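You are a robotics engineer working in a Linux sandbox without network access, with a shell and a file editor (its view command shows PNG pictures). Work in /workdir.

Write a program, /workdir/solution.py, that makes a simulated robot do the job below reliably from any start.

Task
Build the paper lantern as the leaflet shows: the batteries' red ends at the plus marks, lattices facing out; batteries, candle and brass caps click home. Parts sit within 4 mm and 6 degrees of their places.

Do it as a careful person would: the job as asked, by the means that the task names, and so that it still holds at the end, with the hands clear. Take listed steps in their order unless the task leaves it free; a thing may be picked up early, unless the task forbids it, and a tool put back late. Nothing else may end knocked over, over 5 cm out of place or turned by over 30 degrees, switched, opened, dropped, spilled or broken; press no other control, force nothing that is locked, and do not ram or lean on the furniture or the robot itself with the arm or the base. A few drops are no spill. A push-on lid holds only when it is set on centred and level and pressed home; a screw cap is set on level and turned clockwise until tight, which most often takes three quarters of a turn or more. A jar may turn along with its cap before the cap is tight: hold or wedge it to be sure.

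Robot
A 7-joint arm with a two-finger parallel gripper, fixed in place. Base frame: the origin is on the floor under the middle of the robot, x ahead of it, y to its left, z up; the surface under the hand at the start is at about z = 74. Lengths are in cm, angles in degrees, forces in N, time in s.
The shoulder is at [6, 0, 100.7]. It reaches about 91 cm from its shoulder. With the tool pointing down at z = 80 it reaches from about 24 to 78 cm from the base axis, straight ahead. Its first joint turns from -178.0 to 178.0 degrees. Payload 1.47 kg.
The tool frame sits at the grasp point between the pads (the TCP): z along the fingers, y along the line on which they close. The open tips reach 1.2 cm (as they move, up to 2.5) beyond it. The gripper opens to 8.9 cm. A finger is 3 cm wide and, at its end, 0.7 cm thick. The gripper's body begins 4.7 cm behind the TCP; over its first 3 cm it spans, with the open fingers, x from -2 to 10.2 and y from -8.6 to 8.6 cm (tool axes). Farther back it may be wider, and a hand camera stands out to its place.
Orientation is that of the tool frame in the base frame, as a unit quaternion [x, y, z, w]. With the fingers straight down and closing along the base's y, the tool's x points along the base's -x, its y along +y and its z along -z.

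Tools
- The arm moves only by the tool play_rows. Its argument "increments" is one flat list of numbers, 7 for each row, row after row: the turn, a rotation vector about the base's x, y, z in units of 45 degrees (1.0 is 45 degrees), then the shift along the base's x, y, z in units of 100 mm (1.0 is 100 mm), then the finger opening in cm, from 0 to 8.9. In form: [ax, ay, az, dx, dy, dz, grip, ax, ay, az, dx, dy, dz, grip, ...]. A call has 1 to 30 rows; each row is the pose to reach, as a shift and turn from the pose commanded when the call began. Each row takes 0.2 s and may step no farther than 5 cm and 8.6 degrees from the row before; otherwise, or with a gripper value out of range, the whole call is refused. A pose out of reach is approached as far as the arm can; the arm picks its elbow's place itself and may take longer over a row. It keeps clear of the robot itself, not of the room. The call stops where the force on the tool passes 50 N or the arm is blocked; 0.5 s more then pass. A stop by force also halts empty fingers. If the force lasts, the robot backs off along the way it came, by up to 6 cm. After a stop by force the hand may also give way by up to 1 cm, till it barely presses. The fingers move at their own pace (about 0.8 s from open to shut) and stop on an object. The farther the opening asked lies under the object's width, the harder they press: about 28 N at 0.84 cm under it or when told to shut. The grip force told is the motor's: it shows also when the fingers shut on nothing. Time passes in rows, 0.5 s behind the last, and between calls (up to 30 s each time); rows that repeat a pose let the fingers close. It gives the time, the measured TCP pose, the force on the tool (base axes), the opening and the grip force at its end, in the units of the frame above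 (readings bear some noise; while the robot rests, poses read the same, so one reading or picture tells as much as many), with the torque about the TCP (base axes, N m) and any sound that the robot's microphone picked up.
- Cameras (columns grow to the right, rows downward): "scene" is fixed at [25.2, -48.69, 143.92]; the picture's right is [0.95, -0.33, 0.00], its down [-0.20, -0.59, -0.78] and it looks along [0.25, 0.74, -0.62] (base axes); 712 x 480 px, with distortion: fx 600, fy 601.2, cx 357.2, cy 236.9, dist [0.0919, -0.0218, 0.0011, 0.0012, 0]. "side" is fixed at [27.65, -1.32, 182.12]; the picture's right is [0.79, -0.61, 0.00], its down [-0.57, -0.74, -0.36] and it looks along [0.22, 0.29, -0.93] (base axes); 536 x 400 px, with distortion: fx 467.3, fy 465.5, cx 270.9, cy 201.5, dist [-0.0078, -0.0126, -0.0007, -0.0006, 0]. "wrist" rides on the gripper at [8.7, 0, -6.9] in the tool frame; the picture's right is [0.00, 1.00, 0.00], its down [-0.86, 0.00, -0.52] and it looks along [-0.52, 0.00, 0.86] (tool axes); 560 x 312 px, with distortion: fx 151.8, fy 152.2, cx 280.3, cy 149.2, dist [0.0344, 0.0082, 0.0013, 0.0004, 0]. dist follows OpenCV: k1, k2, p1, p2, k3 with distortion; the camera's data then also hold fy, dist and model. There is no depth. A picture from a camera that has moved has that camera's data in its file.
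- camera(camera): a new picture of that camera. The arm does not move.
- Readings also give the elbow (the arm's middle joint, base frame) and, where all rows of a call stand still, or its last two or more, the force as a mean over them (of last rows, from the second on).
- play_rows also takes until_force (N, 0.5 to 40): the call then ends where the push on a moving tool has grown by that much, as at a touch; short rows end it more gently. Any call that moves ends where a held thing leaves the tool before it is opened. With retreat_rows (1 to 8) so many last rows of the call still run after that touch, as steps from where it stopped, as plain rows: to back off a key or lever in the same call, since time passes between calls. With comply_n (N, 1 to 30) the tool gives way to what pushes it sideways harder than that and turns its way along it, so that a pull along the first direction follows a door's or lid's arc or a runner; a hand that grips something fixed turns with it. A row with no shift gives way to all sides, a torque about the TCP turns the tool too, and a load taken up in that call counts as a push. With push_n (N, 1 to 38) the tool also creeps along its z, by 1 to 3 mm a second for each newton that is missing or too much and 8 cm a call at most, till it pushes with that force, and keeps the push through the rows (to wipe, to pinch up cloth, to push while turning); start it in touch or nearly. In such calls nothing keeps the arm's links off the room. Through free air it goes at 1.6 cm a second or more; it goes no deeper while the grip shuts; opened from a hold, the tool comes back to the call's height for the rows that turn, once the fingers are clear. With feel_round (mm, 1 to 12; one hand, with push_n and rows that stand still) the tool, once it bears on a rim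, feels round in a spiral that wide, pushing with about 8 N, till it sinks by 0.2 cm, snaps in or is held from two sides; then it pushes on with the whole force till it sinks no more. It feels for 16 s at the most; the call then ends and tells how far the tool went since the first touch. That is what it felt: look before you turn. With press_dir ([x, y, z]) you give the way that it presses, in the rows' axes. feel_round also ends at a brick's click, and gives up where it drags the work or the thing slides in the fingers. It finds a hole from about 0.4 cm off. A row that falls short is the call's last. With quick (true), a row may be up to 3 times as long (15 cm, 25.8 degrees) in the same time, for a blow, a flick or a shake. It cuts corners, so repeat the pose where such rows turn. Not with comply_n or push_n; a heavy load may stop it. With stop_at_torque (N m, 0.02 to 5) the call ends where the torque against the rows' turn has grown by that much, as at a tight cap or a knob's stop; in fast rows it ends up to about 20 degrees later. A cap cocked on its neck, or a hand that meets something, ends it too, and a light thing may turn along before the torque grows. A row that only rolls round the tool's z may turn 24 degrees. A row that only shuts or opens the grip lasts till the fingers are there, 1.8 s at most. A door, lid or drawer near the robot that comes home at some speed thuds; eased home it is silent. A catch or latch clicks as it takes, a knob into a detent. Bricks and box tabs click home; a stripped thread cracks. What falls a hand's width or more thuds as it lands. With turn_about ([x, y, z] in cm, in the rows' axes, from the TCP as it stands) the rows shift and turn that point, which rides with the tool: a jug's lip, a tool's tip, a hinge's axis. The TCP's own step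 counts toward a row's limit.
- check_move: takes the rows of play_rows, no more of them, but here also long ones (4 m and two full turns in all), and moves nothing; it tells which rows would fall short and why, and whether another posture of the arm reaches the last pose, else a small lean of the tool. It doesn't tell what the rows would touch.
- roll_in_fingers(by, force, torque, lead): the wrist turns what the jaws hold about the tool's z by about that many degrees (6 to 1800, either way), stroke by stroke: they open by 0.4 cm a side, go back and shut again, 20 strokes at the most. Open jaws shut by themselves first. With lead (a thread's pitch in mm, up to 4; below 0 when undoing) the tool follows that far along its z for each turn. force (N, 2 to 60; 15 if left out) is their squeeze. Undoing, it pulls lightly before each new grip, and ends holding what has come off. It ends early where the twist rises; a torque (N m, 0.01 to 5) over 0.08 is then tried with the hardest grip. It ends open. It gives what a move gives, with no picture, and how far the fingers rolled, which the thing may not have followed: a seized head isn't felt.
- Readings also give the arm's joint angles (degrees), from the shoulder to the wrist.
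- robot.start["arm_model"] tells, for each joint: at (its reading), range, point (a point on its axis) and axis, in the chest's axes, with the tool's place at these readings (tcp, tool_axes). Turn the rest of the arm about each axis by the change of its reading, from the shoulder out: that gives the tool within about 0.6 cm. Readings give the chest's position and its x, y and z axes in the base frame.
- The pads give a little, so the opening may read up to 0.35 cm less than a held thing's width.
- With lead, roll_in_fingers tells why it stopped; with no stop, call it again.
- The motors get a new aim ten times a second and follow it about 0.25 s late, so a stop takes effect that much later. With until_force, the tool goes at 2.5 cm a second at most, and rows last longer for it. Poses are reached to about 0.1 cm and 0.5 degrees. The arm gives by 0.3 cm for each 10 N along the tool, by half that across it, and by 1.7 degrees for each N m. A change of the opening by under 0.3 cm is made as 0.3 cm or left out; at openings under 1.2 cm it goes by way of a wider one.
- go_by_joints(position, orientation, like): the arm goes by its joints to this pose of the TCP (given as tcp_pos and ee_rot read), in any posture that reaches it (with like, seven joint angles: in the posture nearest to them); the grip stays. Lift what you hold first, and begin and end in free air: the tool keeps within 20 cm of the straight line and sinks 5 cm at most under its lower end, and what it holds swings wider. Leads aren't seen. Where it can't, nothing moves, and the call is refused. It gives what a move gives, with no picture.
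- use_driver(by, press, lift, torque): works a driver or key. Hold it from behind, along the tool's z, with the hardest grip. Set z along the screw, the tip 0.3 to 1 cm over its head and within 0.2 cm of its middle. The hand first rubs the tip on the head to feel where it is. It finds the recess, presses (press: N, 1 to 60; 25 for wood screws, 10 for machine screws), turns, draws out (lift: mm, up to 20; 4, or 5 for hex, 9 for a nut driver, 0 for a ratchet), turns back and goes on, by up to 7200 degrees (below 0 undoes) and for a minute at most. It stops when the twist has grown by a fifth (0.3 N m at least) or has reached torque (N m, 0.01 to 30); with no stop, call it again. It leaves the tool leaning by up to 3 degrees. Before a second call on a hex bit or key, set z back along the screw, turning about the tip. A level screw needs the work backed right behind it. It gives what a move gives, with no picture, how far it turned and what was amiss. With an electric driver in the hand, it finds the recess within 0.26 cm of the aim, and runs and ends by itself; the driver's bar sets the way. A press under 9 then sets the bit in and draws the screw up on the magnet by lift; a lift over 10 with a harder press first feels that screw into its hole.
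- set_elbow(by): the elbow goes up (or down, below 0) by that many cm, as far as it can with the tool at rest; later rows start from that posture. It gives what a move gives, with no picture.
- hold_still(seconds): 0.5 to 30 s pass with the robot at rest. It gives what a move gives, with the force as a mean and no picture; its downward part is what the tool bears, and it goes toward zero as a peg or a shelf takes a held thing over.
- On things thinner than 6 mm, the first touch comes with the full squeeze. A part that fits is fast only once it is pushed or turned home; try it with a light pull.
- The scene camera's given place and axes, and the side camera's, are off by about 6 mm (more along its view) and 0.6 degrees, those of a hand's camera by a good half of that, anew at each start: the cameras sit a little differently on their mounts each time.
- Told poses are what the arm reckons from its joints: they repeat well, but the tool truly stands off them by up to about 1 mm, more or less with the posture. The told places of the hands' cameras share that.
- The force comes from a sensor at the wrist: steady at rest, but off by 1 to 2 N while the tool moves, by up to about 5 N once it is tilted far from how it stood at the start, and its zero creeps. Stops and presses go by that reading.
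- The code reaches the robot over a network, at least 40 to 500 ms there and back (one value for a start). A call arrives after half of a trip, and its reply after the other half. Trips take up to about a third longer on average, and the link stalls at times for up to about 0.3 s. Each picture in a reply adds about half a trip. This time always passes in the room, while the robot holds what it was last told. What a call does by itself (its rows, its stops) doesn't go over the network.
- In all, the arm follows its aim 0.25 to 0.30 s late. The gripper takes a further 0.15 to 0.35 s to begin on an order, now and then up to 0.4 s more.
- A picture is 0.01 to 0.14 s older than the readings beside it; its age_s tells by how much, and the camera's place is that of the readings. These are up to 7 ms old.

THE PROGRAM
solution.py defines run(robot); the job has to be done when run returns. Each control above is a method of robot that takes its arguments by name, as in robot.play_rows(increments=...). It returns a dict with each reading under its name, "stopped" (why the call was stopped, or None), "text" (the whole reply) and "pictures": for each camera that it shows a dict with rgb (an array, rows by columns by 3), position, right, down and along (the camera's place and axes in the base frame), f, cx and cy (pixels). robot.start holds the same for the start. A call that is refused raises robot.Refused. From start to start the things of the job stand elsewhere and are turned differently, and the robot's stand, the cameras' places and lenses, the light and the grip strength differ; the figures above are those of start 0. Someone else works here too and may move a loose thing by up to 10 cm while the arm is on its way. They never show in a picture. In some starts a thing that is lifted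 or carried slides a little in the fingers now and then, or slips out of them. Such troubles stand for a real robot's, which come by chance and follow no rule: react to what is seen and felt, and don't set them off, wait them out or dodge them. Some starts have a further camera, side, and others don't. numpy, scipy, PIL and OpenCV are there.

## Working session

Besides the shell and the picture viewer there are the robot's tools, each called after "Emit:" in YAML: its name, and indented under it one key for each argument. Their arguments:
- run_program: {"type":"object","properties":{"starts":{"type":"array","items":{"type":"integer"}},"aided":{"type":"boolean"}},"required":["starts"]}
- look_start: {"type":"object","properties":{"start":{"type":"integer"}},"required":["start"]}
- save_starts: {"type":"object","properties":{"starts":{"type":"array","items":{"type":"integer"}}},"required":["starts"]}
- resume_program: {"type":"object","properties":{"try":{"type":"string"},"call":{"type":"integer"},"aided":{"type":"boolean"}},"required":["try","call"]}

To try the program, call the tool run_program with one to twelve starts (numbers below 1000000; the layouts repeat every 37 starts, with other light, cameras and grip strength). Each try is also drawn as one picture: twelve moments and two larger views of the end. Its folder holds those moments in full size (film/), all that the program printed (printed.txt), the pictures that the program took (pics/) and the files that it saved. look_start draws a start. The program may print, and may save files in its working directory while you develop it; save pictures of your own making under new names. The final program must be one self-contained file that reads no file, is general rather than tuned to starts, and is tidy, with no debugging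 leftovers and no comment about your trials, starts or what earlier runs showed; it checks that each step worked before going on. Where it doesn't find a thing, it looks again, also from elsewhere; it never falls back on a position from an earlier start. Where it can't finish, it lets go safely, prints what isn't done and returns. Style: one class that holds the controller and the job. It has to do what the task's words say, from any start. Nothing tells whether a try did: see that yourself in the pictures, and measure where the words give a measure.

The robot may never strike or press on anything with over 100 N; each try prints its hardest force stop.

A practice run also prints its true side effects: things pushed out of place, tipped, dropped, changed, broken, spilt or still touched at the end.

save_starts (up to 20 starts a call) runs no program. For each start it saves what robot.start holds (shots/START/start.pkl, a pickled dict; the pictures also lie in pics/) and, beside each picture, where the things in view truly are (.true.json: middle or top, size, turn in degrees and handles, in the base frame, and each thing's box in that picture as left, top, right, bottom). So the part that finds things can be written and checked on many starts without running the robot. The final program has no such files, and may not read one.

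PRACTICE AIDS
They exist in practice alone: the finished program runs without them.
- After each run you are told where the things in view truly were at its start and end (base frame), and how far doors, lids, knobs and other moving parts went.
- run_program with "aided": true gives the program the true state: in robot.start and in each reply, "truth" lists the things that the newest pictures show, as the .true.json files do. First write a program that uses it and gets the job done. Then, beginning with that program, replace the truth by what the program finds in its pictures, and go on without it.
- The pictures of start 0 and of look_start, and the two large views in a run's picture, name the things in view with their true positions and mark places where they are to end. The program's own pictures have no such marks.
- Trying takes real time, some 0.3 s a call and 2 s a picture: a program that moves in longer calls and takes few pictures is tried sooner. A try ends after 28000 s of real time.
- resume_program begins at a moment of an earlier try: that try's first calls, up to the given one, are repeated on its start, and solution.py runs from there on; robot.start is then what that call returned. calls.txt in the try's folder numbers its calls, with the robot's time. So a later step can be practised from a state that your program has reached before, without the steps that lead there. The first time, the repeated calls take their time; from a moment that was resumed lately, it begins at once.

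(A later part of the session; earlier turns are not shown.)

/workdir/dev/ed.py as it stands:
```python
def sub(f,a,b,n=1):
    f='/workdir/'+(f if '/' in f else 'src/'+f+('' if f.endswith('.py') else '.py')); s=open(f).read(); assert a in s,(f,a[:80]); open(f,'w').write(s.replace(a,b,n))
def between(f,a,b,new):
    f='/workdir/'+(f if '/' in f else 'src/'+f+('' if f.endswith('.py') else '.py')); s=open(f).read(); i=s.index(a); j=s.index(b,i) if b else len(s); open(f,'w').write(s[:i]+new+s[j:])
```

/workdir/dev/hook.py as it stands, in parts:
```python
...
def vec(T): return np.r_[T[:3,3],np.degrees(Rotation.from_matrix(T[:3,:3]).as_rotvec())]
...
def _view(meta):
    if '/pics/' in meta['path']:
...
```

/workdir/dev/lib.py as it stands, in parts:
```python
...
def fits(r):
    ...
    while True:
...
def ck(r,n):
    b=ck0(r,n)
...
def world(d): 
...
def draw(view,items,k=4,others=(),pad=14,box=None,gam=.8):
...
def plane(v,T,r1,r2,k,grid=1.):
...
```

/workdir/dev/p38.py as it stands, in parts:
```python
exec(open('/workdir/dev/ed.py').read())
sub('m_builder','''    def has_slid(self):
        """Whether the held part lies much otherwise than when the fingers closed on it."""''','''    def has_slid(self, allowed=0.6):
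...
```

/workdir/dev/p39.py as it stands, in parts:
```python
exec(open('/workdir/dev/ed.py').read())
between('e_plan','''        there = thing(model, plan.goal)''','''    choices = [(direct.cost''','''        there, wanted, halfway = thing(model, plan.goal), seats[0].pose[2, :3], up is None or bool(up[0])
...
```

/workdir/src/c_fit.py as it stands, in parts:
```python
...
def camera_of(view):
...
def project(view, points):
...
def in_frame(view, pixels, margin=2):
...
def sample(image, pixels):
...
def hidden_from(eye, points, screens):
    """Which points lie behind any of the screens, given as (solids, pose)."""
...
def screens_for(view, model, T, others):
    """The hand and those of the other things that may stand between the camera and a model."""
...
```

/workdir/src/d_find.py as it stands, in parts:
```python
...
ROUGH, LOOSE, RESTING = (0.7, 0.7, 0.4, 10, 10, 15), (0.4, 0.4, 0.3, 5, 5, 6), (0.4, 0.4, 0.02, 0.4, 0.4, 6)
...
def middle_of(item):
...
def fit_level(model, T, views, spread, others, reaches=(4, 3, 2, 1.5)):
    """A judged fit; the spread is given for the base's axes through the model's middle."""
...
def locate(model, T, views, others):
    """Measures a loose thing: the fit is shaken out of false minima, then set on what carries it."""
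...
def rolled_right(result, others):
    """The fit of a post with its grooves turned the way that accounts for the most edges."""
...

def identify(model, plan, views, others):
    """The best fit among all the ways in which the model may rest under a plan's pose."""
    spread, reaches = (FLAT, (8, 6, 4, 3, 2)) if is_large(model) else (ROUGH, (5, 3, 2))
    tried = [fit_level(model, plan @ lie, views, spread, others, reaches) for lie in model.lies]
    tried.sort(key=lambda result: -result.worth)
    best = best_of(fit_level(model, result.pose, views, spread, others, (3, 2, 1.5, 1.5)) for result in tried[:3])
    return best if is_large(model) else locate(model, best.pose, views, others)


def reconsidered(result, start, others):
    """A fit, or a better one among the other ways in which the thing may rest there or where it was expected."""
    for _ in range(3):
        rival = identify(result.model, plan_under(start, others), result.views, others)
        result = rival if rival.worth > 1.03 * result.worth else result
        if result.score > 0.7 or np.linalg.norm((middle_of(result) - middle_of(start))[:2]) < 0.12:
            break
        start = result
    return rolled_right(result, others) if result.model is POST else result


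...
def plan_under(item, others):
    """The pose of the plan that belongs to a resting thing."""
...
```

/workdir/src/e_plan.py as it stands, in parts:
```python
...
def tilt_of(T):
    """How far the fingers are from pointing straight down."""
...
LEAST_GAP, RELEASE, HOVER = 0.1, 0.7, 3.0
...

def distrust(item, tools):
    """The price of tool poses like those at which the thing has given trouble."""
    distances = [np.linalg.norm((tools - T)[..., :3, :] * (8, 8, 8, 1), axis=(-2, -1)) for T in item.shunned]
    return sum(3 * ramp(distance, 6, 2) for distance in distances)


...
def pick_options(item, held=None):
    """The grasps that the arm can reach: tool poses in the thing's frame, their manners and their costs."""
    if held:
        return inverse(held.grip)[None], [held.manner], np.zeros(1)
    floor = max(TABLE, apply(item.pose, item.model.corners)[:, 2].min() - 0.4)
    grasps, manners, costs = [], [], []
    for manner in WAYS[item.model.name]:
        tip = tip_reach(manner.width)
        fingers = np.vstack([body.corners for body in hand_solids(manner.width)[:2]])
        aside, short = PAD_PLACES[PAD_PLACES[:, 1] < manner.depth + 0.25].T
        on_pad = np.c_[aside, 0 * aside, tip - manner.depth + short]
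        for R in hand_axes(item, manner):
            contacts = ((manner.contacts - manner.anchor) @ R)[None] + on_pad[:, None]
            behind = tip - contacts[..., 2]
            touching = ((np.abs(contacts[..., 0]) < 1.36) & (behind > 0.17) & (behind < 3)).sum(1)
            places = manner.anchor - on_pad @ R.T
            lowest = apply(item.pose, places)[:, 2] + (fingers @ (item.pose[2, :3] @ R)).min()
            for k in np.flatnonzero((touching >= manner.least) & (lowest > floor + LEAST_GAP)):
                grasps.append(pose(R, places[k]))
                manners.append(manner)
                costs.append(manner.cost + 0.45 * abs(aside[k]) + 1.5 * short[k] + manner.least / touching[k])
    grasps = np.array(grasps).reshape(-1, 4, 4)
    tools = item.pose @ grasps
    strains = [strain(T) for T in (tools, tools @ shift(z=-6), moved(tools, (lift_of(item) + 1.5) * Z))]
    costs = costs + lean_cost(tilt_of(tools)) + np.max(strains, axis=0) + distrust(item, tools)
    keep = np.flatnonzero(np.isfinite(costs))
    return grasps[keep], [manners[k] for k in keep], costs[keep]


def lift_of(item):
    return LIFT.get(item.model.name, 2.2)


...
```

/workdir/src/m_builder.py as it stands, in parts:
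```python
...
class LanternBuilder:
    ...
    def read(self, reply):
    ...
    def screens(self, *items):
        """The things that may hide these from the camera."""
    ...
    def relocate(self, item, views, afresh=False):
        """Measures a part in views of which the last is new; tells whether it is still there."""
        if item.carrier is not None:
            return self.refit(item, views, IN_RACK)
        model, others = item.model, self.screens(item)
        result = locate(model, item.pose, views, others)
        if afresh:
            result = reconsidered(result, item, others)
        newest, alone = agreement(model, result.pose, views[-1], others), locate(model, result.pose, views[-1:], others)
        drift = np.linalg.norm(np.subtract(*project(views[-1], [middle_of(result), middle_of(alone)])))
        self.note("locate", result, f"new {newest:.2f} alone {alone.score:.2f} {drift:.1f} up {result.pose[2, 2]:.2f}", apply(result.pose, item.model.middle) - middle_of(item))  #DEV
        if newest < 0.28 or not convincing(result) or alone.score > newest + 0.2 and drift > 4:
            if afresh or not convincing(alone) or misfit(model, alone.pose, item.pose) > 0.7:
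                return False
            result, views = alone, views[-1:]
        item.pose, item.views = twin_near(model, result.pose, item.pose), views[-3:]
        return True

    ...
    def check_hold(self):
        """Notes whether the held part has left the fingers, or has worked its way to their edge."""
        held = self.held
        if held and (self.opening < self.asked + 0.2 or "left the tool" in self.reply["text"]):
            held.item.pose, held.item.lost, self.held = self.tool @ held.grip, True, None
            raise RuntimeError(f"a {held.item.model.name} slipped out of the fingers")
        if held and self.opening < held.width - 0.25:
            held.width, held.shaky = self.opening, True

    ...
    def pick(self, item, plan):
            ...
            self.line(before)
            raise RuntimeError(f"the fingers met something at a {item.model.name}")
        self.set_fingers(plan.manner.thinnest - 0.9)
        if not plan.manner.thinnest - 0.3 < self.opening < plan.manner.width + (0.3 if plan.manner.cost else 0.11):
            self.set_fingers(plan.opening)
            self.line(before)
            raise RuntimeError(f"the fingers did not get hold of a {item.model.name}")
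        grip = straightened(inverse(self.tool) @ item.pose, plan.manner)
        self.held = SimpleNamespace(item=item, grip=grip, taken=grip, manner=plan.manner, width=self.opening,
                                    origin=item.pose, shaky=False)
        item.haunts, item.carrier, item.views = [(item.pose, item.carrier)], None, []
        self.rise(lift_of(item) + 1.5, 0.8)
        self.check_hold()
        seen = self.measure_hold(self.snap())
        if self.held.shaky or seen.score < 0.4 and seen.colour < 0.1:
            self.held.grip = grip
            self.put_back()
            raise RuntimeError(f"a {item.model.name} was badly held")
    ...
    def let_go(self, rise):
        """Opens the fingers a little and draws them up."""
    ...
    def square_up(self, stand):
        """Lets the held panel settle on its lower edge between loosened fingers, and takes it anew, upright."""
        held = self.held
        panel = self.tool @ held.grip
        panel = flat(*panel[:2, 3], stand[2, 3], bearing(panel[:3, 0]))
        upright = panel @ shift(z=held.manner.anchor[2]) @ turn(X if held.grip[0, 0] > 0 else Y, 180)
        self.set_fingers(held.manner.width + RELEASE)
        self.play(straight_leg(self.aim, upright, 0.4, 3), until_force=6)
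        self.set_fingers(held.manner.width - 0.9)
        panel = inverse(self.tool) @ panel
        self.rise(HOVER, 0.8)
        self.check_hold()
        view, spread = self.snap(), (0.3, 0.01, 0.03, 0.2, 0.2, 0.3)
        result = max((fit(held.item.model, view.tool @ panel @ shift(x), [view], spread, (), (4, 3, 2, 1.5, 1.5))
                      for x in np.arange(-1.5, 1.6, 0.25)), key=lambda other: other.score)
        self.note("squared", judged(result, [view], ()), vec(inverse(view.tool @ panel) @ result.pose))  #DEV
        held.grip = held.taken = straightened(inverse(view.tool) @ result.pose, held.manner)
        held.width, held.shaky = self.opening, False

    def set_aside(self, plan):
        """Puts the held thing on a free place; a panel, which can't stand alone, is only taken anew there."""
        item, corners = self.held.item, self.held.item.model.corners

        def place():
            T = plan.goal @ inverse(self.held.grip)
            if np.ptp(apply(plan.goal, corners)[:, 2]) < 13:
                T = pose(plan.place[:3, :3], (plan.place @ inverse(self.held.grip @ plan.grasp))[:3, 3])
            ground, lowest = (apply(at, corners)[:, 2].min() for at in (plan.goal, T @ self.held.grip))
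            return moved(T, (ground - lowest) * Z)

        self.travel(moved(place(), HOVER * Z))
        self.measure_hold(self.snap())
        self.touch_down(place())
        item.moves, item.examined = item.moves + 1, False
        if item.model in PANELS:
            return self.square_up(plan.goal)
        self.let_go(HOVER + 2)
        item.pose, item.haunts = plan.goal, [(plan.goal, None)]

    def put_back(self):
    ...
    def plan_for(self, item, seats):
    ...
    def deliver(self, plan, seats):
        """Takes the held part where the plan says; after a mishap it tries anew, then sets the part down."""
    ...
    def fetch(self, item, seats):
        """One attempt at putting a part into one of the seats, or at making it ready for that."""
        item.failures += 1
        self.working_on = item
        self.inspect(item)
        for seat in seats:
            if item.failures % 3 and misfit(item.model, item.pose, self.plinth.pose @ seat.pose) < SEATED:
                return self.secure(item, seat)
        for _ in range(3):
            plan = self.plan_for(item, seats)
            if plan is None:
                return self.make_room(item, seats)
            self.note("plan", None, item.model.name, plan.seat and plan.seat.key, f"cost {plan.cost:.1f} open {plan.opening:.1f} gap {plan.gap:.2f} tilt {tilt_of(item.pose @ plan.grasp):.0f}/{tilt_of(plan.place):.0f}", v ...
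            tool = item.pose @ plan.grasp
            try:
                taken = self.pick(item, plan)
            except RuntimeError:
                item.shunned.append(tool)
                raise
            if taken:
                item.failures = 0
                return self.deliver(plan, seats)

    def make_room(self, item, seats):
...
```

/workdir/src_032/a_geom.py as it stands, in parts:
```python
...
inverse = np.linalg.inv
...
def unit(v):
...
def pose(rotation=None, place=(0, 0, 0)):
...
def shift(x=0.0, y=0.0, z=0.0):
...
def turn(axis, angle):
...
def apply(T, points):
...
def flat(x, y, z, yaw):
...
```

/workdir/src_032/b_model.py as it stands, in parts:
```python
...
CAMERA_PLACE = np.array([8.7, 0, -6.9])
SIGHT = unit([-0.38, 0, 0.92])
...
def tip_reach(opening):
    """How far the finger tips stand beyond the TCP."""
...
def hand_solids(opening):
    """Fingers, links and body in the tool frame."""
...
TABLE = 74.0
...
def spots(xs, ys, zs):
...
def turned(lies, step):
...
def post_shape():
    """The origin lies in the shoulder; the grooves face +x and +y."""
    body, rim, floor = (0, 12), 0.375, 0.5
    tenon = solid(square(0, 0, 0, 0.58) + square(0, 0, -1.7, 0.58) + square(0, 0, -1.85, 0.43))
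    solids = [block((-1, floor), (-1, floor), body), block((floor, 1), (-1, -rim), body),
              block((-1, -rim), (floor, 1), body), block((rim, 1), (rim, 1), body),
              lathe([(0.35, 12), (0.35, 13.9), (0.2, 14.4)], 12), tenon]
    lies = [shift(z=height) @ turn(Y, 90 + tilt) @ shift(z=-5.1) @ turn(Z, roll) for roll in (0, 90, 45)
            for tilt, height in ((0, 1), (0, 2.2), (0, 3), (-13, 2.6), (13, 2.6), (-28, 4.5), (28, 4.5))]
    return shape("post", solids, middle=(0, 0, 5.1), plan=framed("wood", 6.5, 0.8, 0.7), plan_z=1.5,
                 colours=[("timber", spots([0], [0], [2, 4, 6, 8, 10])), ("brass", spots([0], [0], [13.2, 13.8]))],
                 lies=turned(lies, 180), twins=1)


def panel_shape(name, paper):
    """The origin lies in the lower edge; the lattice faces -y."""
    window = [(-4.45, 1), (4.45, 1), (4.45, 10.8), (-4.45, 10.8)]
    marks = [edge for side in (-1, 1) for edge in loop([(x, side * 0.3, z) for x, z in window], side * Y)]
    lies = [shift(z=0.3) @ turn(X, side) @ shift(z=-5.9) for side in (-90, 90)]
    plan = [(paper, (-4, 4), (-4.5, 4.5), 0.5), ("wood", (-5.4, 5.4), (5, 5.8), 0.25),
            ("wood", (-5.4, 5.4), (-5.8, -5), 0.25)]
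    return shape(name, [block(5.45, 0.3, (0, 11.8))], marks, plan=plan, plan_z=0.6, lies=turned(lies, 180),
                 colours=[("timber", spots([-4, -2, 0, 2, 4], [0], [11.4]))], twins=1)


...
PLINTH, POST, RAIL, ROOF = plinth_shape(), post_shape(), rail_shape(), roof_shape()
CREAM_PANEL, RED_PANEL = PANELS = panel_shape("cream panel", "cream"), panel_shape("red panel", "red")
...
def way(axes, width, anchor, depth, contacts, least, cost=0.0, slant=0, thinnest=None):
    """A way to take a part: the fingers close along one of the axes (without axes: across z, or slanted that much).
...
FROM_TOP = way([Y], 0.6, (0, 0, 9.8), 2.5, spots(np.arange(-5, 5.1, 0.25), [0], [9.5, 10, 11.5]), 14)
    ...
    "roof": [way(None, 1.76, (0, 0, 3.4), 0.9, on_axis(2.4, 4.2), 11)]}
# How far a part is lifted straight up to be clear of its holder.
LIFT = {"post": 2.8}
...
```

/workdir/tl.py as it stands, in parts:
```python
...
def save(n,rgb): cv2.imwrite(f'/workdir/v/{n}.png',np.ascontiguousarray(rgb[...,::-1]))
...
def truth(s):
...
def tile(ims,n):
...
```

```bash
cd /workdir && for s in 63 83 86; do echo == $s; grep -n "slipped" runs/033_start$s/log.txt | tail -1; L=$(grep -n "slipped" runs/033_start$s/log.txt | tail -1 | cut -d: -f1); sed -n "$((L-2)),$((L+12))p" runs/033_start$s/log.txt | cut -c1-200; ls runs/033_start$s; done 2>&1 | grep -v "^ck_" | head -90; cat dev/pics.py dev/show.py
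```

```text
== 63
197:377 678s TROUBLE a red panel slipped out of the fingers
376 675s hold #114 red panel s0.64 c0.75 n290 at[70.96 14.56 84.44] err[ 0.06 -0.04 -0.06] yaw0 t0 [ 0.01 -0.   -0.37] | alt 0.65 n290 [-0.    0.01 -0.38] 0.61
377 678s MISHAP a red panel slipped out of the fingers
377 678s TROUBLE a red panel slipped out of the fingers
377 678s --- red panels cpu 68
379 682s refit #115 red panel s0.55 c0.73 n313 at[63.49 13.18 80.68] err[ 0.09 -0.12 -0.02] yaw1 t4 0.55 [-0.41  0.04 -0.02] [ 0.49 -3.48  0.05]
379 682s plan red panel ('red panels', 1) cost 1.4 open 2.4 gap 0.35 tilt 4/0 [  0.     0.     9.77   0.   180.     0.  ]
381 683s refit #116 red panel s0.63 c0.91 n577 at[63.5  13.18 80.68] err[ 0.1  -0.12 -0.02] yaw1 t4 0.72 [ 0.01 -0.   -0.01] [-0.15 -0.14 -0.09]
386 692s hold #117 red panel s0.70 c0.75 n280 at[63.61 13.12 84.42] err[ 0.11 -0.28  0.02] yaw-0 t4 [-0.01 -0.01 -1.06] | alt 0.71 n284 [-0.02 -0.12 -1.89] 0.61
388 697s hold #118 red panel s0.68 c0.85 n281 at[54.32 -7.8  97.68] err[-0.08 -0.3   0.38] yaw0 t1 [-0.04  0.02 -0.75] | alt 0.71 n273 [-0.    0.15 -1.57] 0.61
388 697s plinth #119 plinth s0.47 c0.98 n1995 at[60.27 -9.   75.97] err[-0.03  0.   -0.03] yaw0 t0 30 [ 0.07  0.07 -0.  ] -0.1
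390 703s corner A 0 -0.01 [-5.37  0.08 11.5   5.5   0.06 12.34] [ 0.3  0.2 -0.1] [-0.06, 0.06, -0.02]
392 706s corner B 0 [-5.54 -0.02 11.44  5.36 -0.04 11.47] [ 0.4 -0.1 -0.7] [-0.06, 0.1, -0.01] False
395 717s lowered 0.96 [ 0.2 -3.  -1.1]
397 723s lowered 0.41 [ 0.1 -2.4 -0.3]
399 728s lowered 0.35 [ 0.2 -2.5  0.4]
calls.log
calls.txt
film
film.png
fits.pkl
log.txt
mine
pics
printed.txt
solution.py
truth.log
== 83
155:278 556s TROUBLE a red panel slipped out of the fingers
277 554s replan ('red panels', 0) cost 0.0 tilt 0 [31.77 28.26 86.57]
278 556s MISHAP a red panel slipped out of the fingers
278 556s TROUBLE a red panel slipped out of the fingers
278 556s --- red panels cpu 51
324 637s TROUBLE a red panel was not found again
324 637s --- red panels cpu 69
327 649s refit #102 red panel s0.84 c0.96 n111 at[25.49 48.12 80.7 ] err[-0.21  0.02  0.  ] yaw-0 t0 0.84 [0.02 0.04 0.  ] [-0.26  0.09 -0.12]
327 649s plan red panel ('red panels', 0) cost 1.0 open 2.4 gap 0.60 tilt 0/0 [  0.     0.     9.77   0.   180.     0.  ]
330 655s refit #103 red panel s0.81 c0.99 n365 at[25.53 48.06 80.71] err[-0.17 -0.04  0.01] yaw-0 t0 0.8 [ 0.04 -0.06  0.01] [-0.26  0.28 -0.03]
335 664s hold #104 red panel s0.79 c0.80 n265 at[25.54 48.1  84.42] err[-0.06  0.    0.02] yaw-0 t1 [-0.13  0.    0.24] | alt 0.79 n265 [-0.14  0.02  0.31] 0.6
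337 670s hold #105 red panel s0.72 c0.96 n269 at[31.44 27.95 97.71] err[-0.16 -0.05  0.01] yaw-0 t0 [-0.03 -0.   -0.06] | alt 0.73 n263 [-0.06  0.1   0.04] 0.6
337 670s plinth #106 plinth s0.55 c0.81 n2002 at[35.2  23.3  75.99] err[-0.2  -0.   -0.01] yaw-0 t0 1 [-0.02 -0.04  0.01] -0.1
339 675s corner A 0 -0.08 [-5.38 -0.03 11.42  5.49 -0.01 12.27] [-0.7 -0.6 -0.6] [0.08, -0.09, 0.02]
341 679s corner B 0 [-5.57 -0.03 11.43  5.33 -0.04 11.44] [-1.  -0.5 -1. ] [0.07, -0.13, 0.01] False
344 691s lowered 0.0 [-0.9 -0.5 -0.1]
calls.log
calls.txt
film
film.png
fits.pkl
log.txt
mine
pics
printed.txt
solution.py
truth.log
== 86
172:315 660s TROUBLE a red panel slipped out of the fingers
314 658s replan ('red panels', 1) cost 0.4 tilt 0 [47.12 40.54 86.6 ]
315 660s MISHAP a red panel slipped out of the fingers
315 660s TROUBLE a red panel slipped out of the fingers
315 660s --- red panels cpu 52
319 669s found #107 red panel s0.56 c0.95 n1127 at[32.81 58.69 74.78] err[-0.09 -0.21 -0.82] yaw2 t76
323 677s locate #108 red panel s0.63 c1.00 n1589 at[32.94 58.84 75.48] err[ 0.04 -0.06 -0.12] yaw-0 t76 new 0.62 alone 0.63 0.4 up -0.25 [0.13 0.15 0.7 ]
323 677s TROUBLE there is no way to take a red panel
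323 677s --- red panels cpu 58
327 684s locate #109 red panel s0.61 c0.86 n1425 at[33.01 58.84 75.56] err[ 0.11 -0.06 -0.04] yaw0 t76 new 0.60 alone 0.56 2.4 up -0.23 [ 0.07 -0.01  0.08]
327 684s TROUBLE there is no way to take a red panel
327 684s --- red panels cpu 60
331 691s locate #110 red panel s0.65 c0.97 n1545 at[32.97 58.83 75.52] err[ 0.07 -0.07 -0.08] yaw-0 t76 new 0.66 alone 0.68 1.1 up -0.25 [-0.04 -0.01 -0.05]
331 691s TROUBLE there is no way to take a red panel
331 691s --- red panels cpu 62
335 697s locate #111 red panel s0.52 c0.95 n1542 at[32.92 58.89 75.44] err[ 0.02 -0.01 -0.16] yaw1 t76 new 0.49 alone 0.59 0.5 up -0.19 [-0.05  0.06 -0.08]
calls.log
calls.txt
film
film.png
fits.pkl
log.txt
mine
pics
printed.txt
solution.py
truth.log
"pics.py RUN n n n ...: tile wrist pictures (or list with FROM-TO)"
import sys,glob,json,cv2,numpy as np
r=glob.glob(f'/workdir/runs/{sys.argv[1]}*')[0]
if '-' in sys.argv[2]:
    a,b=map(int,sys.argv[2].split('-'))
    for f in sorted(glob.glob(r+'/pics/*wrist.json')):
        n=int(f.split('/')[-1][:3]); p=json.load(open(f))
        if a<=n<=b: print(n,np.round(p['position']).astype(int).tolist(),end='; ')
else:
    ims=[]
    for n in sys.argv[2:]:
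        im=cv2.imread(f'{r}/pics/{int(n):03d}_wrist.png'); cv2.putText(im,n,(5,20),0,.7,(0,255,255),2); ims.append(im)
    while len(ims)%3: ims.append(0*ims[0])
    cv2.imwrite('/workdir/v/t1.png',np.vstack([np.hstack(ims[k:k+3]) for k in range(0,len(ims),3)]))
"show.py RUN k1 k2 ... : draws fits (newest view); kA = all things in full view; kV = all views"
exec(open('/workdir/dev/lib.py').read())
ims=[]; size=380
for a in sys.argv[1:]:
    if '_' in a: F=fits(a); continue
    if a[0]=='s': size=int(a[1:]); continue
    d=F[int(a.rstrip('AVR'))]; m=_NAMED[d['model']]; W=world(d); me=min([t for t in W if t.model is m] or [None],key=lambda t:t and apart(t.pose,d['pose'])[0]); oth=[t for t in W if t is not me]
    for meta in (d['views'] if 'V' in a else d['views'][-1:]):
        v=_view(meta)
        if 'A' in a: im=draw(v,[(t.model,t.pose) for t in oth]+[(m,d['pose'])],size*1.6,box=(0,0,560,260))
        else: im=draw(v,[(m,d['pose'])],size,oth,pad=22)
        cv2.putText(im,a,(3,16),0,.55,(255,255,255),2); ims.append(im)
save('t1',tile(ims,max(1,min(len(ims),1600//max(i.shape[1] for i in ims)))))
```

```bash
cd /workdir && awk '$1>=270 && $1<=278' runs/033_start83/calls.log | cut -c1-330; grep -n "squared" runs/033_start8[36]/log.txt | cut -c1-220; awk '$1>=310 && $1<=315' runs/033_start86/calls.log | cut -c1-330; python - <<'E'
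import json
for r,a,b in (('033_start83',268,284),('033_start86',305,320),('033_start63',372,440)):
  for l in open(f'/workdir/runs/{r}/truth.log'):
    n,j=l.split(' ',1); n=int(n)
    if a<=n<=b and (r[-2:]!='63' or n%3==0): print(r,n,[(x[1],x[2],x[3]) for x in json.loads(j) if 'red' in x[0]])
E
```

```text
270 542.5 play_rows 2r g0.0  [52.13, 36.16, 88.72] F [-0.7, -0.5, -0.4] T [0.07, -0.08, 0.03] w 0.6 27.0 [4, 33, 42, 95, -25, 62, 24] 
271 544.2 play_rows 5r g0.0 {'until_force': 4} [52.18, 36.11, 86.44] F [-0.3, -0.7, -0.2] T [0.09, -0.03, 0.03] w 0.6 26.7 [5, 35, 41, 96, -26, 59, 24] 
272 547.3 play_rows 22r g0.0 {'until_force': 3} [52.16, 36.13, 85.81] F [-0.5, -0.4, 0.3] T [0.1, -0.11, 0.03] w 0.6 26.8 [5, 35, 41, 96, -26, 58, 25] stopped in row 12: the force on the tool changed by as much as was asked; the commanded pose now lies on the row's line, as far along as the tool got
273 549.0 play_rows 2r g1.3  [52.16, 36.13, 85.81] F [-0.2, -0.4, -0.1] T [0.06, -0.01, 0.03] w 1.27 0.1 [5, 35, 41, 96, -26, 58, 25] mean force: [-0.46, -0.36, 0.06]
274 550.9 play_rows 6r g1.3 {'until_force': 6} [52.07, 36.1, 83.79] F [-0.6, -0.5, 0.0] T [0.06, -0.05, 0.02] w 1.27 0.0 [6, 37, 40, 97, -27, 56, 25] 
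275 552.6 play_rows 2r g0.0  [52.08, 36.08, 83.77] F [-0.4, -0.4, -0.3] T [0.05, -0.03, 0.02] w 0.6 26.6 [6, 37, 40, 97, -27, 56, 25] mean force: [-0.35, -0.38, -0.11]
276 554.2 play_rows 4r g0.0  [52.01, 36.11, 86.74] F [-0.9, -0.4, -0.2] T [0.05, -0.1, 0.02] w 0.6 27.4 [5, 34, 41, 96, -25, 60, 24] 
277 None camera  {'camera': 'wrist'} None F None T None w None None [] 
278 556.2 play_rows 15r g0.0  [52.05, 36.09, 99.22] F [-0.4, -0.7, 0.0] T [0.08, -0.04, 0.02] w 0.0 22.5 [6, 28, 43, 83, -19, 76, 20] stopped in row 4: the held thing left the tool; the commanded pose is now the measured one
runs/033_start83/log.txt:152:277 554s squared #101 red panel s0.78 c0.80 n259 at[51.65 35.95 82.9 ] err[-0.45 -0.25 -0.  ] yaw-0 t0 [ 0.34  0.    0.   -0.02  0.   -0.16]
runs/033_start86/log.txt:118:226 462s squared #78 cream panel s0.85 c0.87 n279 at[38.05 56.1  82.84] err[ 0.05 -0.1  -0.06] yaw-0 t0 [-0.07  0.   -0.01 -0.2  -0.05 -0.16]
runs/033_start86/log.txt:169:314 658s squared #106 red panel s0.89 c1.00 n276 at[38.09 56.06 82.9 ] err[ 0.09 -0.14  0.  ] yaw-0 t0 [-0.07  0.   -0.   -0.1   0.02  0.1 ]
310 653.6 play_rows 2r g1.3  [38.05, 56.01, 84.4] F [-0.4, -0.5, 0.2] T [0.1, -0.08, 0.0] w 1.28 0.0 [54, 42, 10, 78, -7, 60, 4] mean force: [-0.46, -0.51, 0.36]
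311 654.7 play_rows 2r g1.3 {'until_force': 6} [38.03, 55.98, 83.78] F [-0.3, -0.5, 0.2] T [0.1, -0.05, -0.01] w 1.28 0.1 [54, 42, 10, 79, -7, 60, 5] 
312 656.4 play_rows 2r g0.0  [38.03, 55.98, 83.8] F [-0.4, -0.5, 0.3] T [0.11, -0.07, -0.01] w 0.59 27.5 [54, 42, 10, 79, -7, 60, 5] mean force: [-0.33, -0.5, 0.19]
313 658.0 play_rows 4r g0.0  [38.05, 55.99, 86.82] F [-0.3, -0.4, 0.0] T [0.08, -0.05, -0.01] w 0.59 27.3 [53, 40, 10, 77, -7, 64, 4] 
314 None camera  {'camera': 'wrist'} None F None T None w None None [] 
315 660.4 play_rows 22r g0.0  [37.97, 55.94, 101.06] F [0.0, -0.9, 0.1] T [0.15, -0.01, -0.01] w 0.0 22.5 [54, 38, 11, 57, -6, 85, 4] stopped in row 5: the held thing left the tool; the commanded pose is now the measured one
033_start83 269 [([25.7, 48.1, 80.7], -43.0, 0), ([52.1, 36.1, 82.8], -150.0, 0)]
033_start83 277 [([25.7, 48.1, 80.7], -43.0, 0), ([52.1, 36.2, 82.9], -150.0, 0)]
033_start83 280 [([25.7, 48.1, 80.7], -43.0, 0), ([51.6, 35.8, 79.9], -150.0, 0)]
033_start83 282 [([25.7, 48.1, 80.7], -43.0, 0), ([51.6, 35.8, 79.9], -150.0, 0)]
033_start83 284 [([25.7, 48.1, 80.7], -43.0, 0), ([51.6, 35.8, 79.9], -150.0, 0)]
033_start86 306 [([38.0, 56.1, 82.9], -120.0, 0), ([36.0, 35.8, 82.7], -67.0, 0)]
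033_start86 314 [([38.0, 56.2, 82.9], -120.0, 0), ([36.0, 35.8, 82.7], -67.0, 0)]
033_start86 317 [([32.9, 58.9, 75.6], -123.0, 76), ([36.0, 35.8, 82.7], -67.0, 0)]
033_start86 319 [([32.9, 58.9, 75.6], -123.0, 76), ([36.0, 35.8, 82.7], -67.0, 0)]
033_start63 381 [([63.4, 13.3, 80.7], -81.0, 4), ([65.3, 5.7, 80.6], -91.0, 12)]
033_start63 411 [([54.5, -7.6, 82.7], -103.0, 0), ([62.3, 6.9, 76.8], -105.0, 92)]
033_start63 417 [([54.5, -7.6, 82.7], -103.0, 0), ([62.3, 6.9, 76.8], -105.0, 92)]
033_start63 423 [([54.5, -7.6, 82.7], -103.0, 0), ([62.3, 6.9, 76.8], -105.0, 92)]
033_start63 426 [([54.5, -7.6, 82.7], -103.0, 0), ([62.3, 6.9, 76.8], -105.0, 92)]
033_start63 432 [([54.5, -7.6, 82.7], -103.0, 0), ([62.3, 6.9, 76.8], -105.0, 92)]
033_start63 438 [([54.5, -7.6, 82.7], -103.0, 0), ([62.3, 6.9, 76.8], -105.0, 92)]
```

```bash
cd /workdir && grep "red panel" runs/033_start63/log.txt | sed -n 12,22p | cut -c1-190; python dev/show.py s420 033_start86 108V 110V 033_start63 123V
```

```text
377 678s --- red panels cpu 68
379 682s refit #115 red panel s0.55 c0.73 n313 at[63.49 13.18 80.68] err[ 0.09 -0.12 -0.02] yaw1 t4 0.55 [-0.41  0.04 -0.02] [ 0.49 -3.48  0.05]
379 682s plan red panel ('red panels', 1) cost 1.4 open 2.4 gap 0.35 tilt 4/0 [  0.     0.     9.77   0.   180.     0.  ]
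381 683s refit #116 red panel s0.63 c0.91 n577 at[63.5  13.18 80.68] err[ 0.1  -0.12 -0.02] yaw1 t4 0.72 [ 0.01 -0.   -0.01] [-0.15 -0.14 -0.09]
386 692s hold #117 red panel s0.70 c0.75 n280 at[63.61 13.12 84.42] err[ 0.11 -0.28  0.02] yaw-0 t4 [-0.01 -0.01 -1.06] | alt 0.71 n284 [-0.02 -0.12 -1.89] 0.61
388 697s hold #118 red panel s0.68 c0.85 n281 at[54.32 -7.8  97.68] err[-0.08 -0.3   0.38] yaw0 t1 [-0.04  0.02 -0.75] | alt 0.71 n273 [-0.    0.15 -1.57] 0.61
406 741s check #121 red panel s0.78 c1.00 n188 at[54.51 -7.65 82.69] err[ 0.01 -0.05 -0.01] yaw1 t0 0.09 [ 0.03  0.04 -0.01] [0.78 0.79 0.78 0.79 0.15 0.22]
406 741s --- red panels cpu 73
426 778s found #122 red panel s0.46 c1.00 n1158 at[61.66  6.62 76.9 ] err[-0.64 -0.28  0.1 ] yaw-1 t92
430 792s locate #123 red panel s0.51 c1.00 n1506 at[62.58  6.22 76.73] err[ 0.28 -0.68 -0.07] yaw0 t92 new 0.47 alone 0.49 0.1 up -0.11 [ 0.92 -0.4  -0.17]
430 792s TROUBLE there is no way to take a red panel
```

View /workdir/v/t1.png

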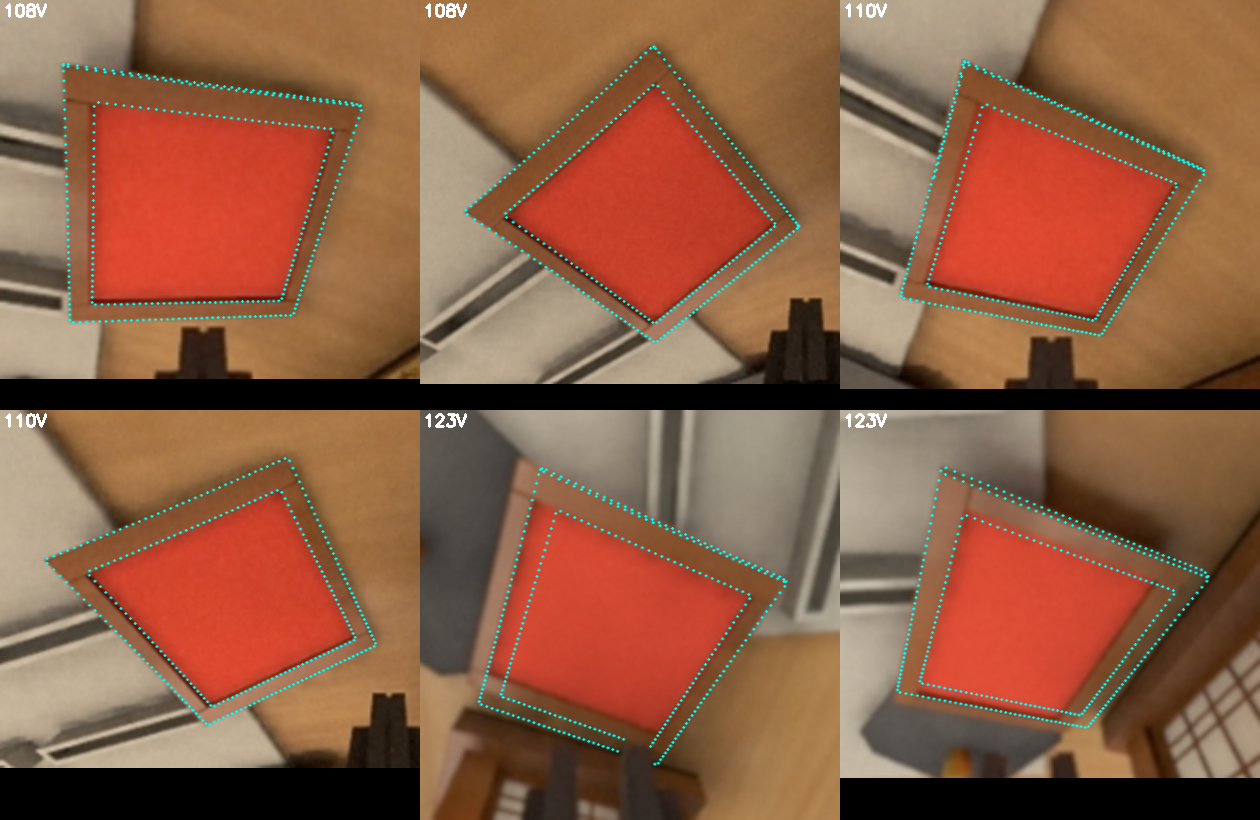

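```bash
cd /workdir && cat > dev/t50.py <<'E'
exec(open('/workdir/dev/lib.py').read())
ims=[]
for run in ('033_start86','033_start85'):
  F=fits(run); 
  for name in ('cream panel','red panel'):
    c=[]
    for d in F.values():
        W=world(d)
        for meta in d['views'][-1:]:
            eye=apply(meta['tool'],CAMERA_PLACE)
            for t in W:
                if t.model.name==name:
                    e=apply(inverse(t.pose),eye)-t.model.middle; p=apply(inverse(meta['tool']),middle_of(t))-CAMERA_PLACE
                    if unit(p)@SIGHT>.75: c.append((e[1]/np.linalg.norm(e)**2,d['k'],meta,t))
    c.sort(key=lambda x:x[0])
    for x in (c[0],c[-1]):
        v=_view(x[2]); T=x[3].pose@turn(X,90)
        ims.append(plane(v,T,(-6.5,6.5),(-1,13),24,grid=100))
save('t1',tile(ims,4))
E
python dev/t50.py
```

```text
(no output)
```

View /workdir/v/t1.png

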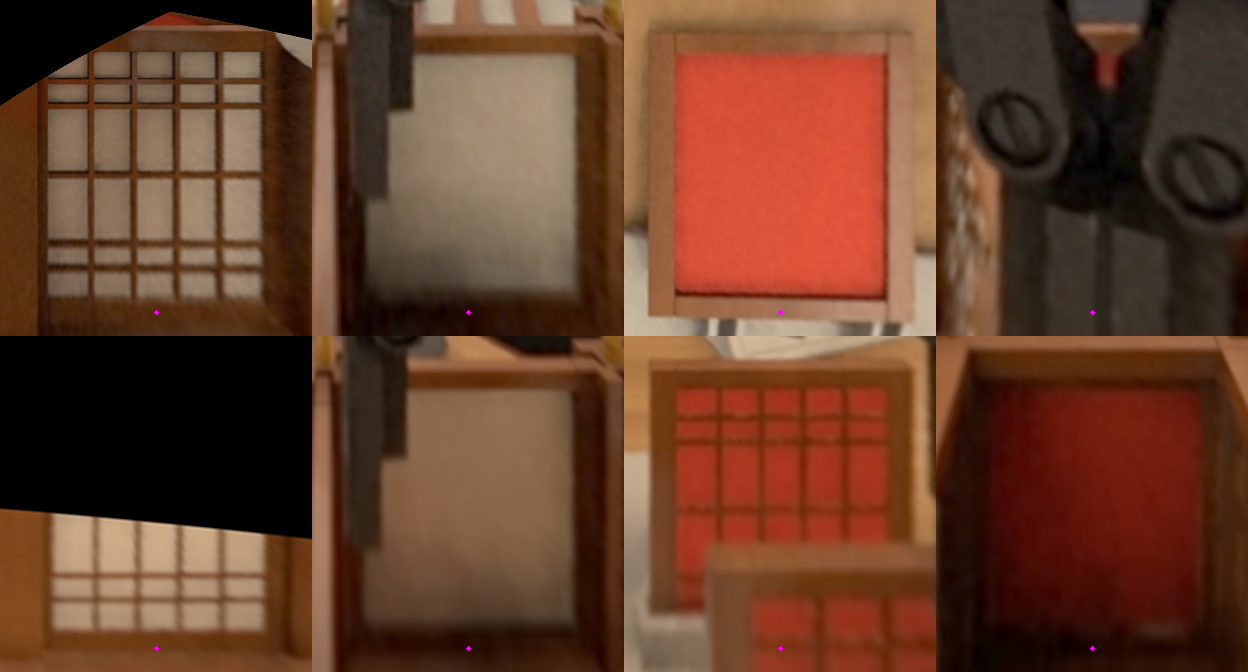

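```bash
cd /workdir && cp -r src src_033 && cat > dev/p40.py <<'E'
exec(open('/workdir/dev/ed.py').read())
# model
sub('b_model','''    lies = [shift(z=0.3) @ turn(X, side) @ shift(z=-5.9) for side in (-90, 90)]
''','''    lies = [shift(z=0.3 + rise) @ turn(X, tilt + 90) @ shift(z=-5.9) @ T for rise, tilt in PANEL_LEANS
            for T in (np.eye(4), shift(z=5.9) @ turn(Y, 90) @ shift(z=-5.9))]
''')
sub('b_model','''lies=turned(lies, 180),
                 colours=[("timber", spots([-4''','''lies=turned(lies, 90),
                 colours=[("timber", spots([-4''')
sub('b_model','''PANEL_LEANS''','''((0, 0), (2, 12), (3, 30), (5, 55))''')
sub('b_model','''# How far a part is lifted straight up to be clear of its holder.''','''# A panel is the same either way up.
UPENDED = shift(z=11.8) @ turn(Y, 180)
# How far a part is lifted straight up to be clear of its holder.''')
sub('d_find','''def identify(model''','''def faced_right(result, others):
    """The fit of a loose panel with its higher end for the top, and its lattice on the side that shows bars."""
    grid, T = spots(np.arange(-3.5, 3.6, 0.1), [0], (3.8, 4.8, 7, 8)), result.pose
    points, wrong = apply(T, grid), 0
    for view in result.views:
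        eye, pixels = camera_of(view)[:3, 3], project(view, points)
        shown = in_frame(view, pixels) & ~hidden_from(eye, points, screens_for(view, result.model, T, others))
        if shown.mean() > 0.4:
            light = np.log(sample(view.smooth, pixels[shown])[:, 0] + 8)
            bars = abs(np.mean((light - light.mean()) * np.exp(2j * np.pi * grid[shown, 0] / 1.78)))
            wrong += unit(eye - middle_of(result)) @ T[:3, 1] * np.clip(bars / 0.012 - 1, -1, 1) * shown.mean()
            result.bars = getattr(result, "bars", []) + [round(bars, 3)]  #DEV
    result.pose = T @ turn(Z, 180 * (wrong > 0)) @ (UPENDED if T[2, 2] < 0 else np.eye(4))
    return result


def identify(model''')
sub('d_find','''    return rolled_right(result, others) if result.model is POST else result''','''    if result.model in PANELS:
        return faced_right(result, others)
    return rolled_right(result, others) if result.model is POST else result''')
sub('e_plan','''def distrust(item''','''def has_fallen(item):
    return item.model in PANELS and item.pose[2, 2] < 0.95


def scoops(item):
    """Grasps, with their manners, that take a fallen panel by an edge or a corner, the fingers slanted to it."""
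    face, up = spots(np.arange(-5.45, 5.5, 10.9 / 44), [0], np.arange(0, 11.9, 11.8 / 48)), item.pose[2, :3]
    for pitch, aside, lap in spots(range(-60, 61, 15), np.arange(-6, 6.1), (0.9, 1.4, 2, 2.8)):
        frame = shift(z=5.9) @ turn(Y, pitch + 180) @ shift(aside)
        strip = apply(inverse(frame), face)
        strip = strip[np.abs(strip[:, 0]) < 1.5]
        if len(strip):
            frame = frame @ shift(z=strip[:, 2].min() + lap / 2)
            contacts = face[(np.abs(apply(inverse(frame), face)) < (1.5, 1, lap / 2)).all(1)]
            for slant in range(0, 41, 8) if len(contacts) > 25 else ():
                T = frame @ turn(X, slant * np.sign(up @ frame[:3, 1]))
                width, cost = 1.1 + lap * np.sin(np.radians(slant)), 1 + slant / 15 + 100 / len(contacts)
                manner = way([Y], width, frame[:3, 3], 0, contacts, 0, cost, thinnest=0.6)
                T = T @ shift(0, 0.25 * np.sign(up @ T[:3, 1]), lap / 2 - tip_reach(width))
                fingers = np.vstack([body.corners for body in hand_solids(width)[:2]])
                if up @ T[:3, 2] < -0.47 and apply(item.pose @ T, fingers)[:, 2].min() > TABLE + 0.35:
                    yield from ((T @ turn(Z, roll), manner) for roll in (0, 180))


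def distrust(item''')
sub('e_plan','''    grasps = np.array(grasps).reshape(-1, 4, 4)
    tools = item.pose @ grasps''','''    for grasp, manner in scoops(item) if has_fallen(item) else ():
        grasps.append(grasp)
        manners.append(manner)
        costs.append(manner.cost)
    grasps = np.array(grasps).reshape(-1, 4, 4)
    tools = item.pose @ grasps''')
sub('e_plan','''    return LIFT.get(item.model.name, 2.2)''','''    return 7 if has_fallen(item) else LIFT.get(item.model.name, 2.2)''')
sub('m_builder','''manner=plan.manner, width=self.opening,
                                    origin=item.pose, shaky=False)''','''manner=plan.manner, origin=item.pose,
                                    width=min(self.opening, plan.manner.thinnest), shaky=False)''')
sub('m_builder','''        held = self.held
        panel = self.tool @ held.grip
''','''        held = self.held
        held.manner, panel = FROM_TOP, self.tool @ held.grip
''')
sub('m_builder','''        item.moves, item.examined = item.moves + 1, False
        if item.model in PANELS:
            return self.square_up(plan.goal)
        self.let_go(HOVER + 2)
        item.pose, item.haunts = plan.goal, [(plan.goal, None)]
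''','''        item.moves, item.examined, item.haunts = item.moves + 1, False, [(plan.goal, None)]
        if item.model in PANELS:
            return self.square_up(plan.goal)
        self.let_go(HOVER + 2)
        item.pose = plan.goal
''')
sub('m_builder','''        held.width, held.shaky = self.opening, False
''','''        held.origin, held.width, held.shaky = stand, self.opening, False
''')
sub('m_builder','''            plan = self.plan_for(item, seats)
            if plan is None:
                return self.make_room''','''            plan = self.plan_for(item, seats)
            if plan is None and has_fallen(item):
                item.pose = item.pose @ UPENDED
                plan = self.plan_for(item, seats)
            if plan is None:
                return self.make_room''')
sub('m_builder','''                item.failures = 0
                return self.deliver(plan, seats)''','''                item.failures = 0
                scooped = item.model in PANELS and plan.manner.cost
                return self.deliver(scooped and self.plan_for(item, []) or plan, seats)''')
sub('m_builder','''f"new {newest:.2f} alone''','''getattr(result, "bars", ""), f"new {newest:.2f} alone''')
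E
python dev/p40.py; cat > dev/t51.py <<'E'
exec(open('/workdir/dev/t16.py').read())
for run,n,k in (('033_start86',315,108),('033_start63',406,123)):
    b=ck(run,n); d=fits(run)[k]; t=[t for t in b.things if t.model is RED_PANEL and t.lost][0]
    views=[_view(m) for m in d['views']]; t.pose=d['pose']; t.lost=False; t.carrier=None
    t0=time.time(); ok=b.relocate(t,views,True); r=reconsidered(locate(t.model,t.pose,views,b.screens(t)),t,b.screens(t)); print(ok,r.score,r.bars,middle_of(t),t.pose[:3,1],t.pose[:3,2],time.time()-t0)
    seats=[s for s in b.steps[4][1] if s.part is None]; t.failures=1
    for flip in (0,1):
        t0=time.time(); G,M,C=pick_options(t); print(len(G),time.time()-t0)
        p=b.plan_for(t,seats)
        print(p and (p.cost,p.manner.width,p.manner.anchor,len(p.manner.contacts),p.opening,tilt_of(t.pose@p.grasp),tilt_of(p.place),vec(p.grasp)),time.time()-t0)
        t.pose=t.pose@UPENDED
E
python dev/t51.py
```

```text
True 0.6290747554463488 [np.float64(0.002), np.float64(0.002)] [32.98 58.85 75.54] [ 0.19 -0.14  0.97] [-0.82  0.52  0.24] 2.7613251209259033
514 0.2201704978942871
(np.float64(8.496903263930374), np.float64(1.8418869699264868), array([ 1.49,  0.  , 11.47]), 58, np.float64(2.5418869699264866), np.float64(45.18660753390822), np.float64(35.00004857514487), array([   1.85,    1.17,   12.82,    6.  , -159.07,   45.61])) 0.7323589324951172
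0 0.13906145095825195
None 0.7340176105499268
True 0.5143148184163314 [np.float64(0.003), np.float64(0.003)] [62.57  6.24 77.03] [ 0.   -0.12  0.99] [0.26 0.96 0.12] 2.610140323638916
654 0.15880346298217773
(np.float64(8.600145400980589), np.float64(2.3855752193730786), array([ 3.5 ,  0.  , 11.22]), 85, np.float64(4.185575219373079), np.float64(42.88496984666276), np.float64(42.27351539113117), array([   3.75,    1.15,   12.17,    7.46, -155.75,   56.69])) 0.6691024303436279
194 0.133650541305542
None 1.2329108715057373
```

```bash
cd /workdir && cat > dev/t52.py <<'E'
exec(open('/workdir/dev/t16.py').read())
run,n,k='033_start63',406,123
b=ck(run,n); d=fits(run)[k]; t=[t for t in b.things if t.model is RED_PANEL and t.lost][0]
views=[_view(m) for m in d['views']]; oth=b.screens(t); t.pose=d['pose']
ims=[]
for yaw in (-105,-15):
    T=flat(62.3,6.9,76.8,yaw)@turn(X,90)@shift(z=-5.9)
    r=fit_level(RED_PANEL,T,views,LOOSE,oth); print(r.score,r.colour,r.seen,middle_of(r),r.pose[:3,1])
    ims+=[draw(v,[(RED_PANEL,r.pose)],400,oth,pad=22) for v in views]
    r=locate(RED_PANEL,T,views,oth); print(r.score,r.colour,r.seen,middle_of(r),r.pose[:3,1])
plan=plan_under(t,oth)
res=sorted([fit_level(RED_PANEL,plan@lie,views,ROUGH,oth,(5,3,2)) for lie in RED_PANEL.lies],key=lambda r:-r.worth)
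for r in res[:8]: print(round(r.score,2),round(r.colour,2),round(r.seen),middle_of(r),r.pose[:3,1],r.pose[:3,2])
save('t1',tile(ims,4))
E
python dev/t52.py
```

```text
0.5418788189291557 0.5879059061287352 1528.547608031019 [62.27  6.78 76.77] [-0.06 -0.12  0.99]
0.39811520761352737 0.999367863830322 1567.374460426112 [63.23  6.53 76.82] [-0.05 -0.12  0.99]
0.2316884993537633 0.9685198457105485 1460.9749547402673 [62.54  6.73 77.15] [-0.01 -0.03  1.  ]
0.5151345106459317 0.99464837667735 1521.2153045368768 [62.57  6.24 77.02] [ 0.01 -0.12  0.99]
0.54 0.99 1624 [62.59  6.25 77.04] [ 0.01 -0.12  0.99] [-0.25 -0.96 -0.12]
0.51 0.92 1394 [62.63  6.21 77.09] [ 0.06 -0.11  0.99] [0.26 0.96 0.09]
0.33 1.0 1390 [62.38  6.23 76.93] [-0.21  0.03  0.98] [-0.25 -0.97 -0.03]
0.34 0.92 1442 [62.64  6.14 77.35] [0.02 0.06 1.  ] [ 0.24  0.97 -0.07]
0.29 1.0 1436 [62.78  6.58 77.35] [-0.18  0.04  0.98] [-0.95  0.26 -0.19]
0.31 0.9 1366 [62.47  6.61 77.23] [0.11 0.04 0.99] [ 0.95 -0.28 -0.09]
0.27 1.0 1036 [62.81  6.39 75.66] [-0.01 -0.03  1.  ] [-0.97  0.26  0.  ]
0.27 1.0 1036 [62.81  6.39 75.66] [-0.01 -0.03  1.  ] [-0.97  0.26  0.  ]
```

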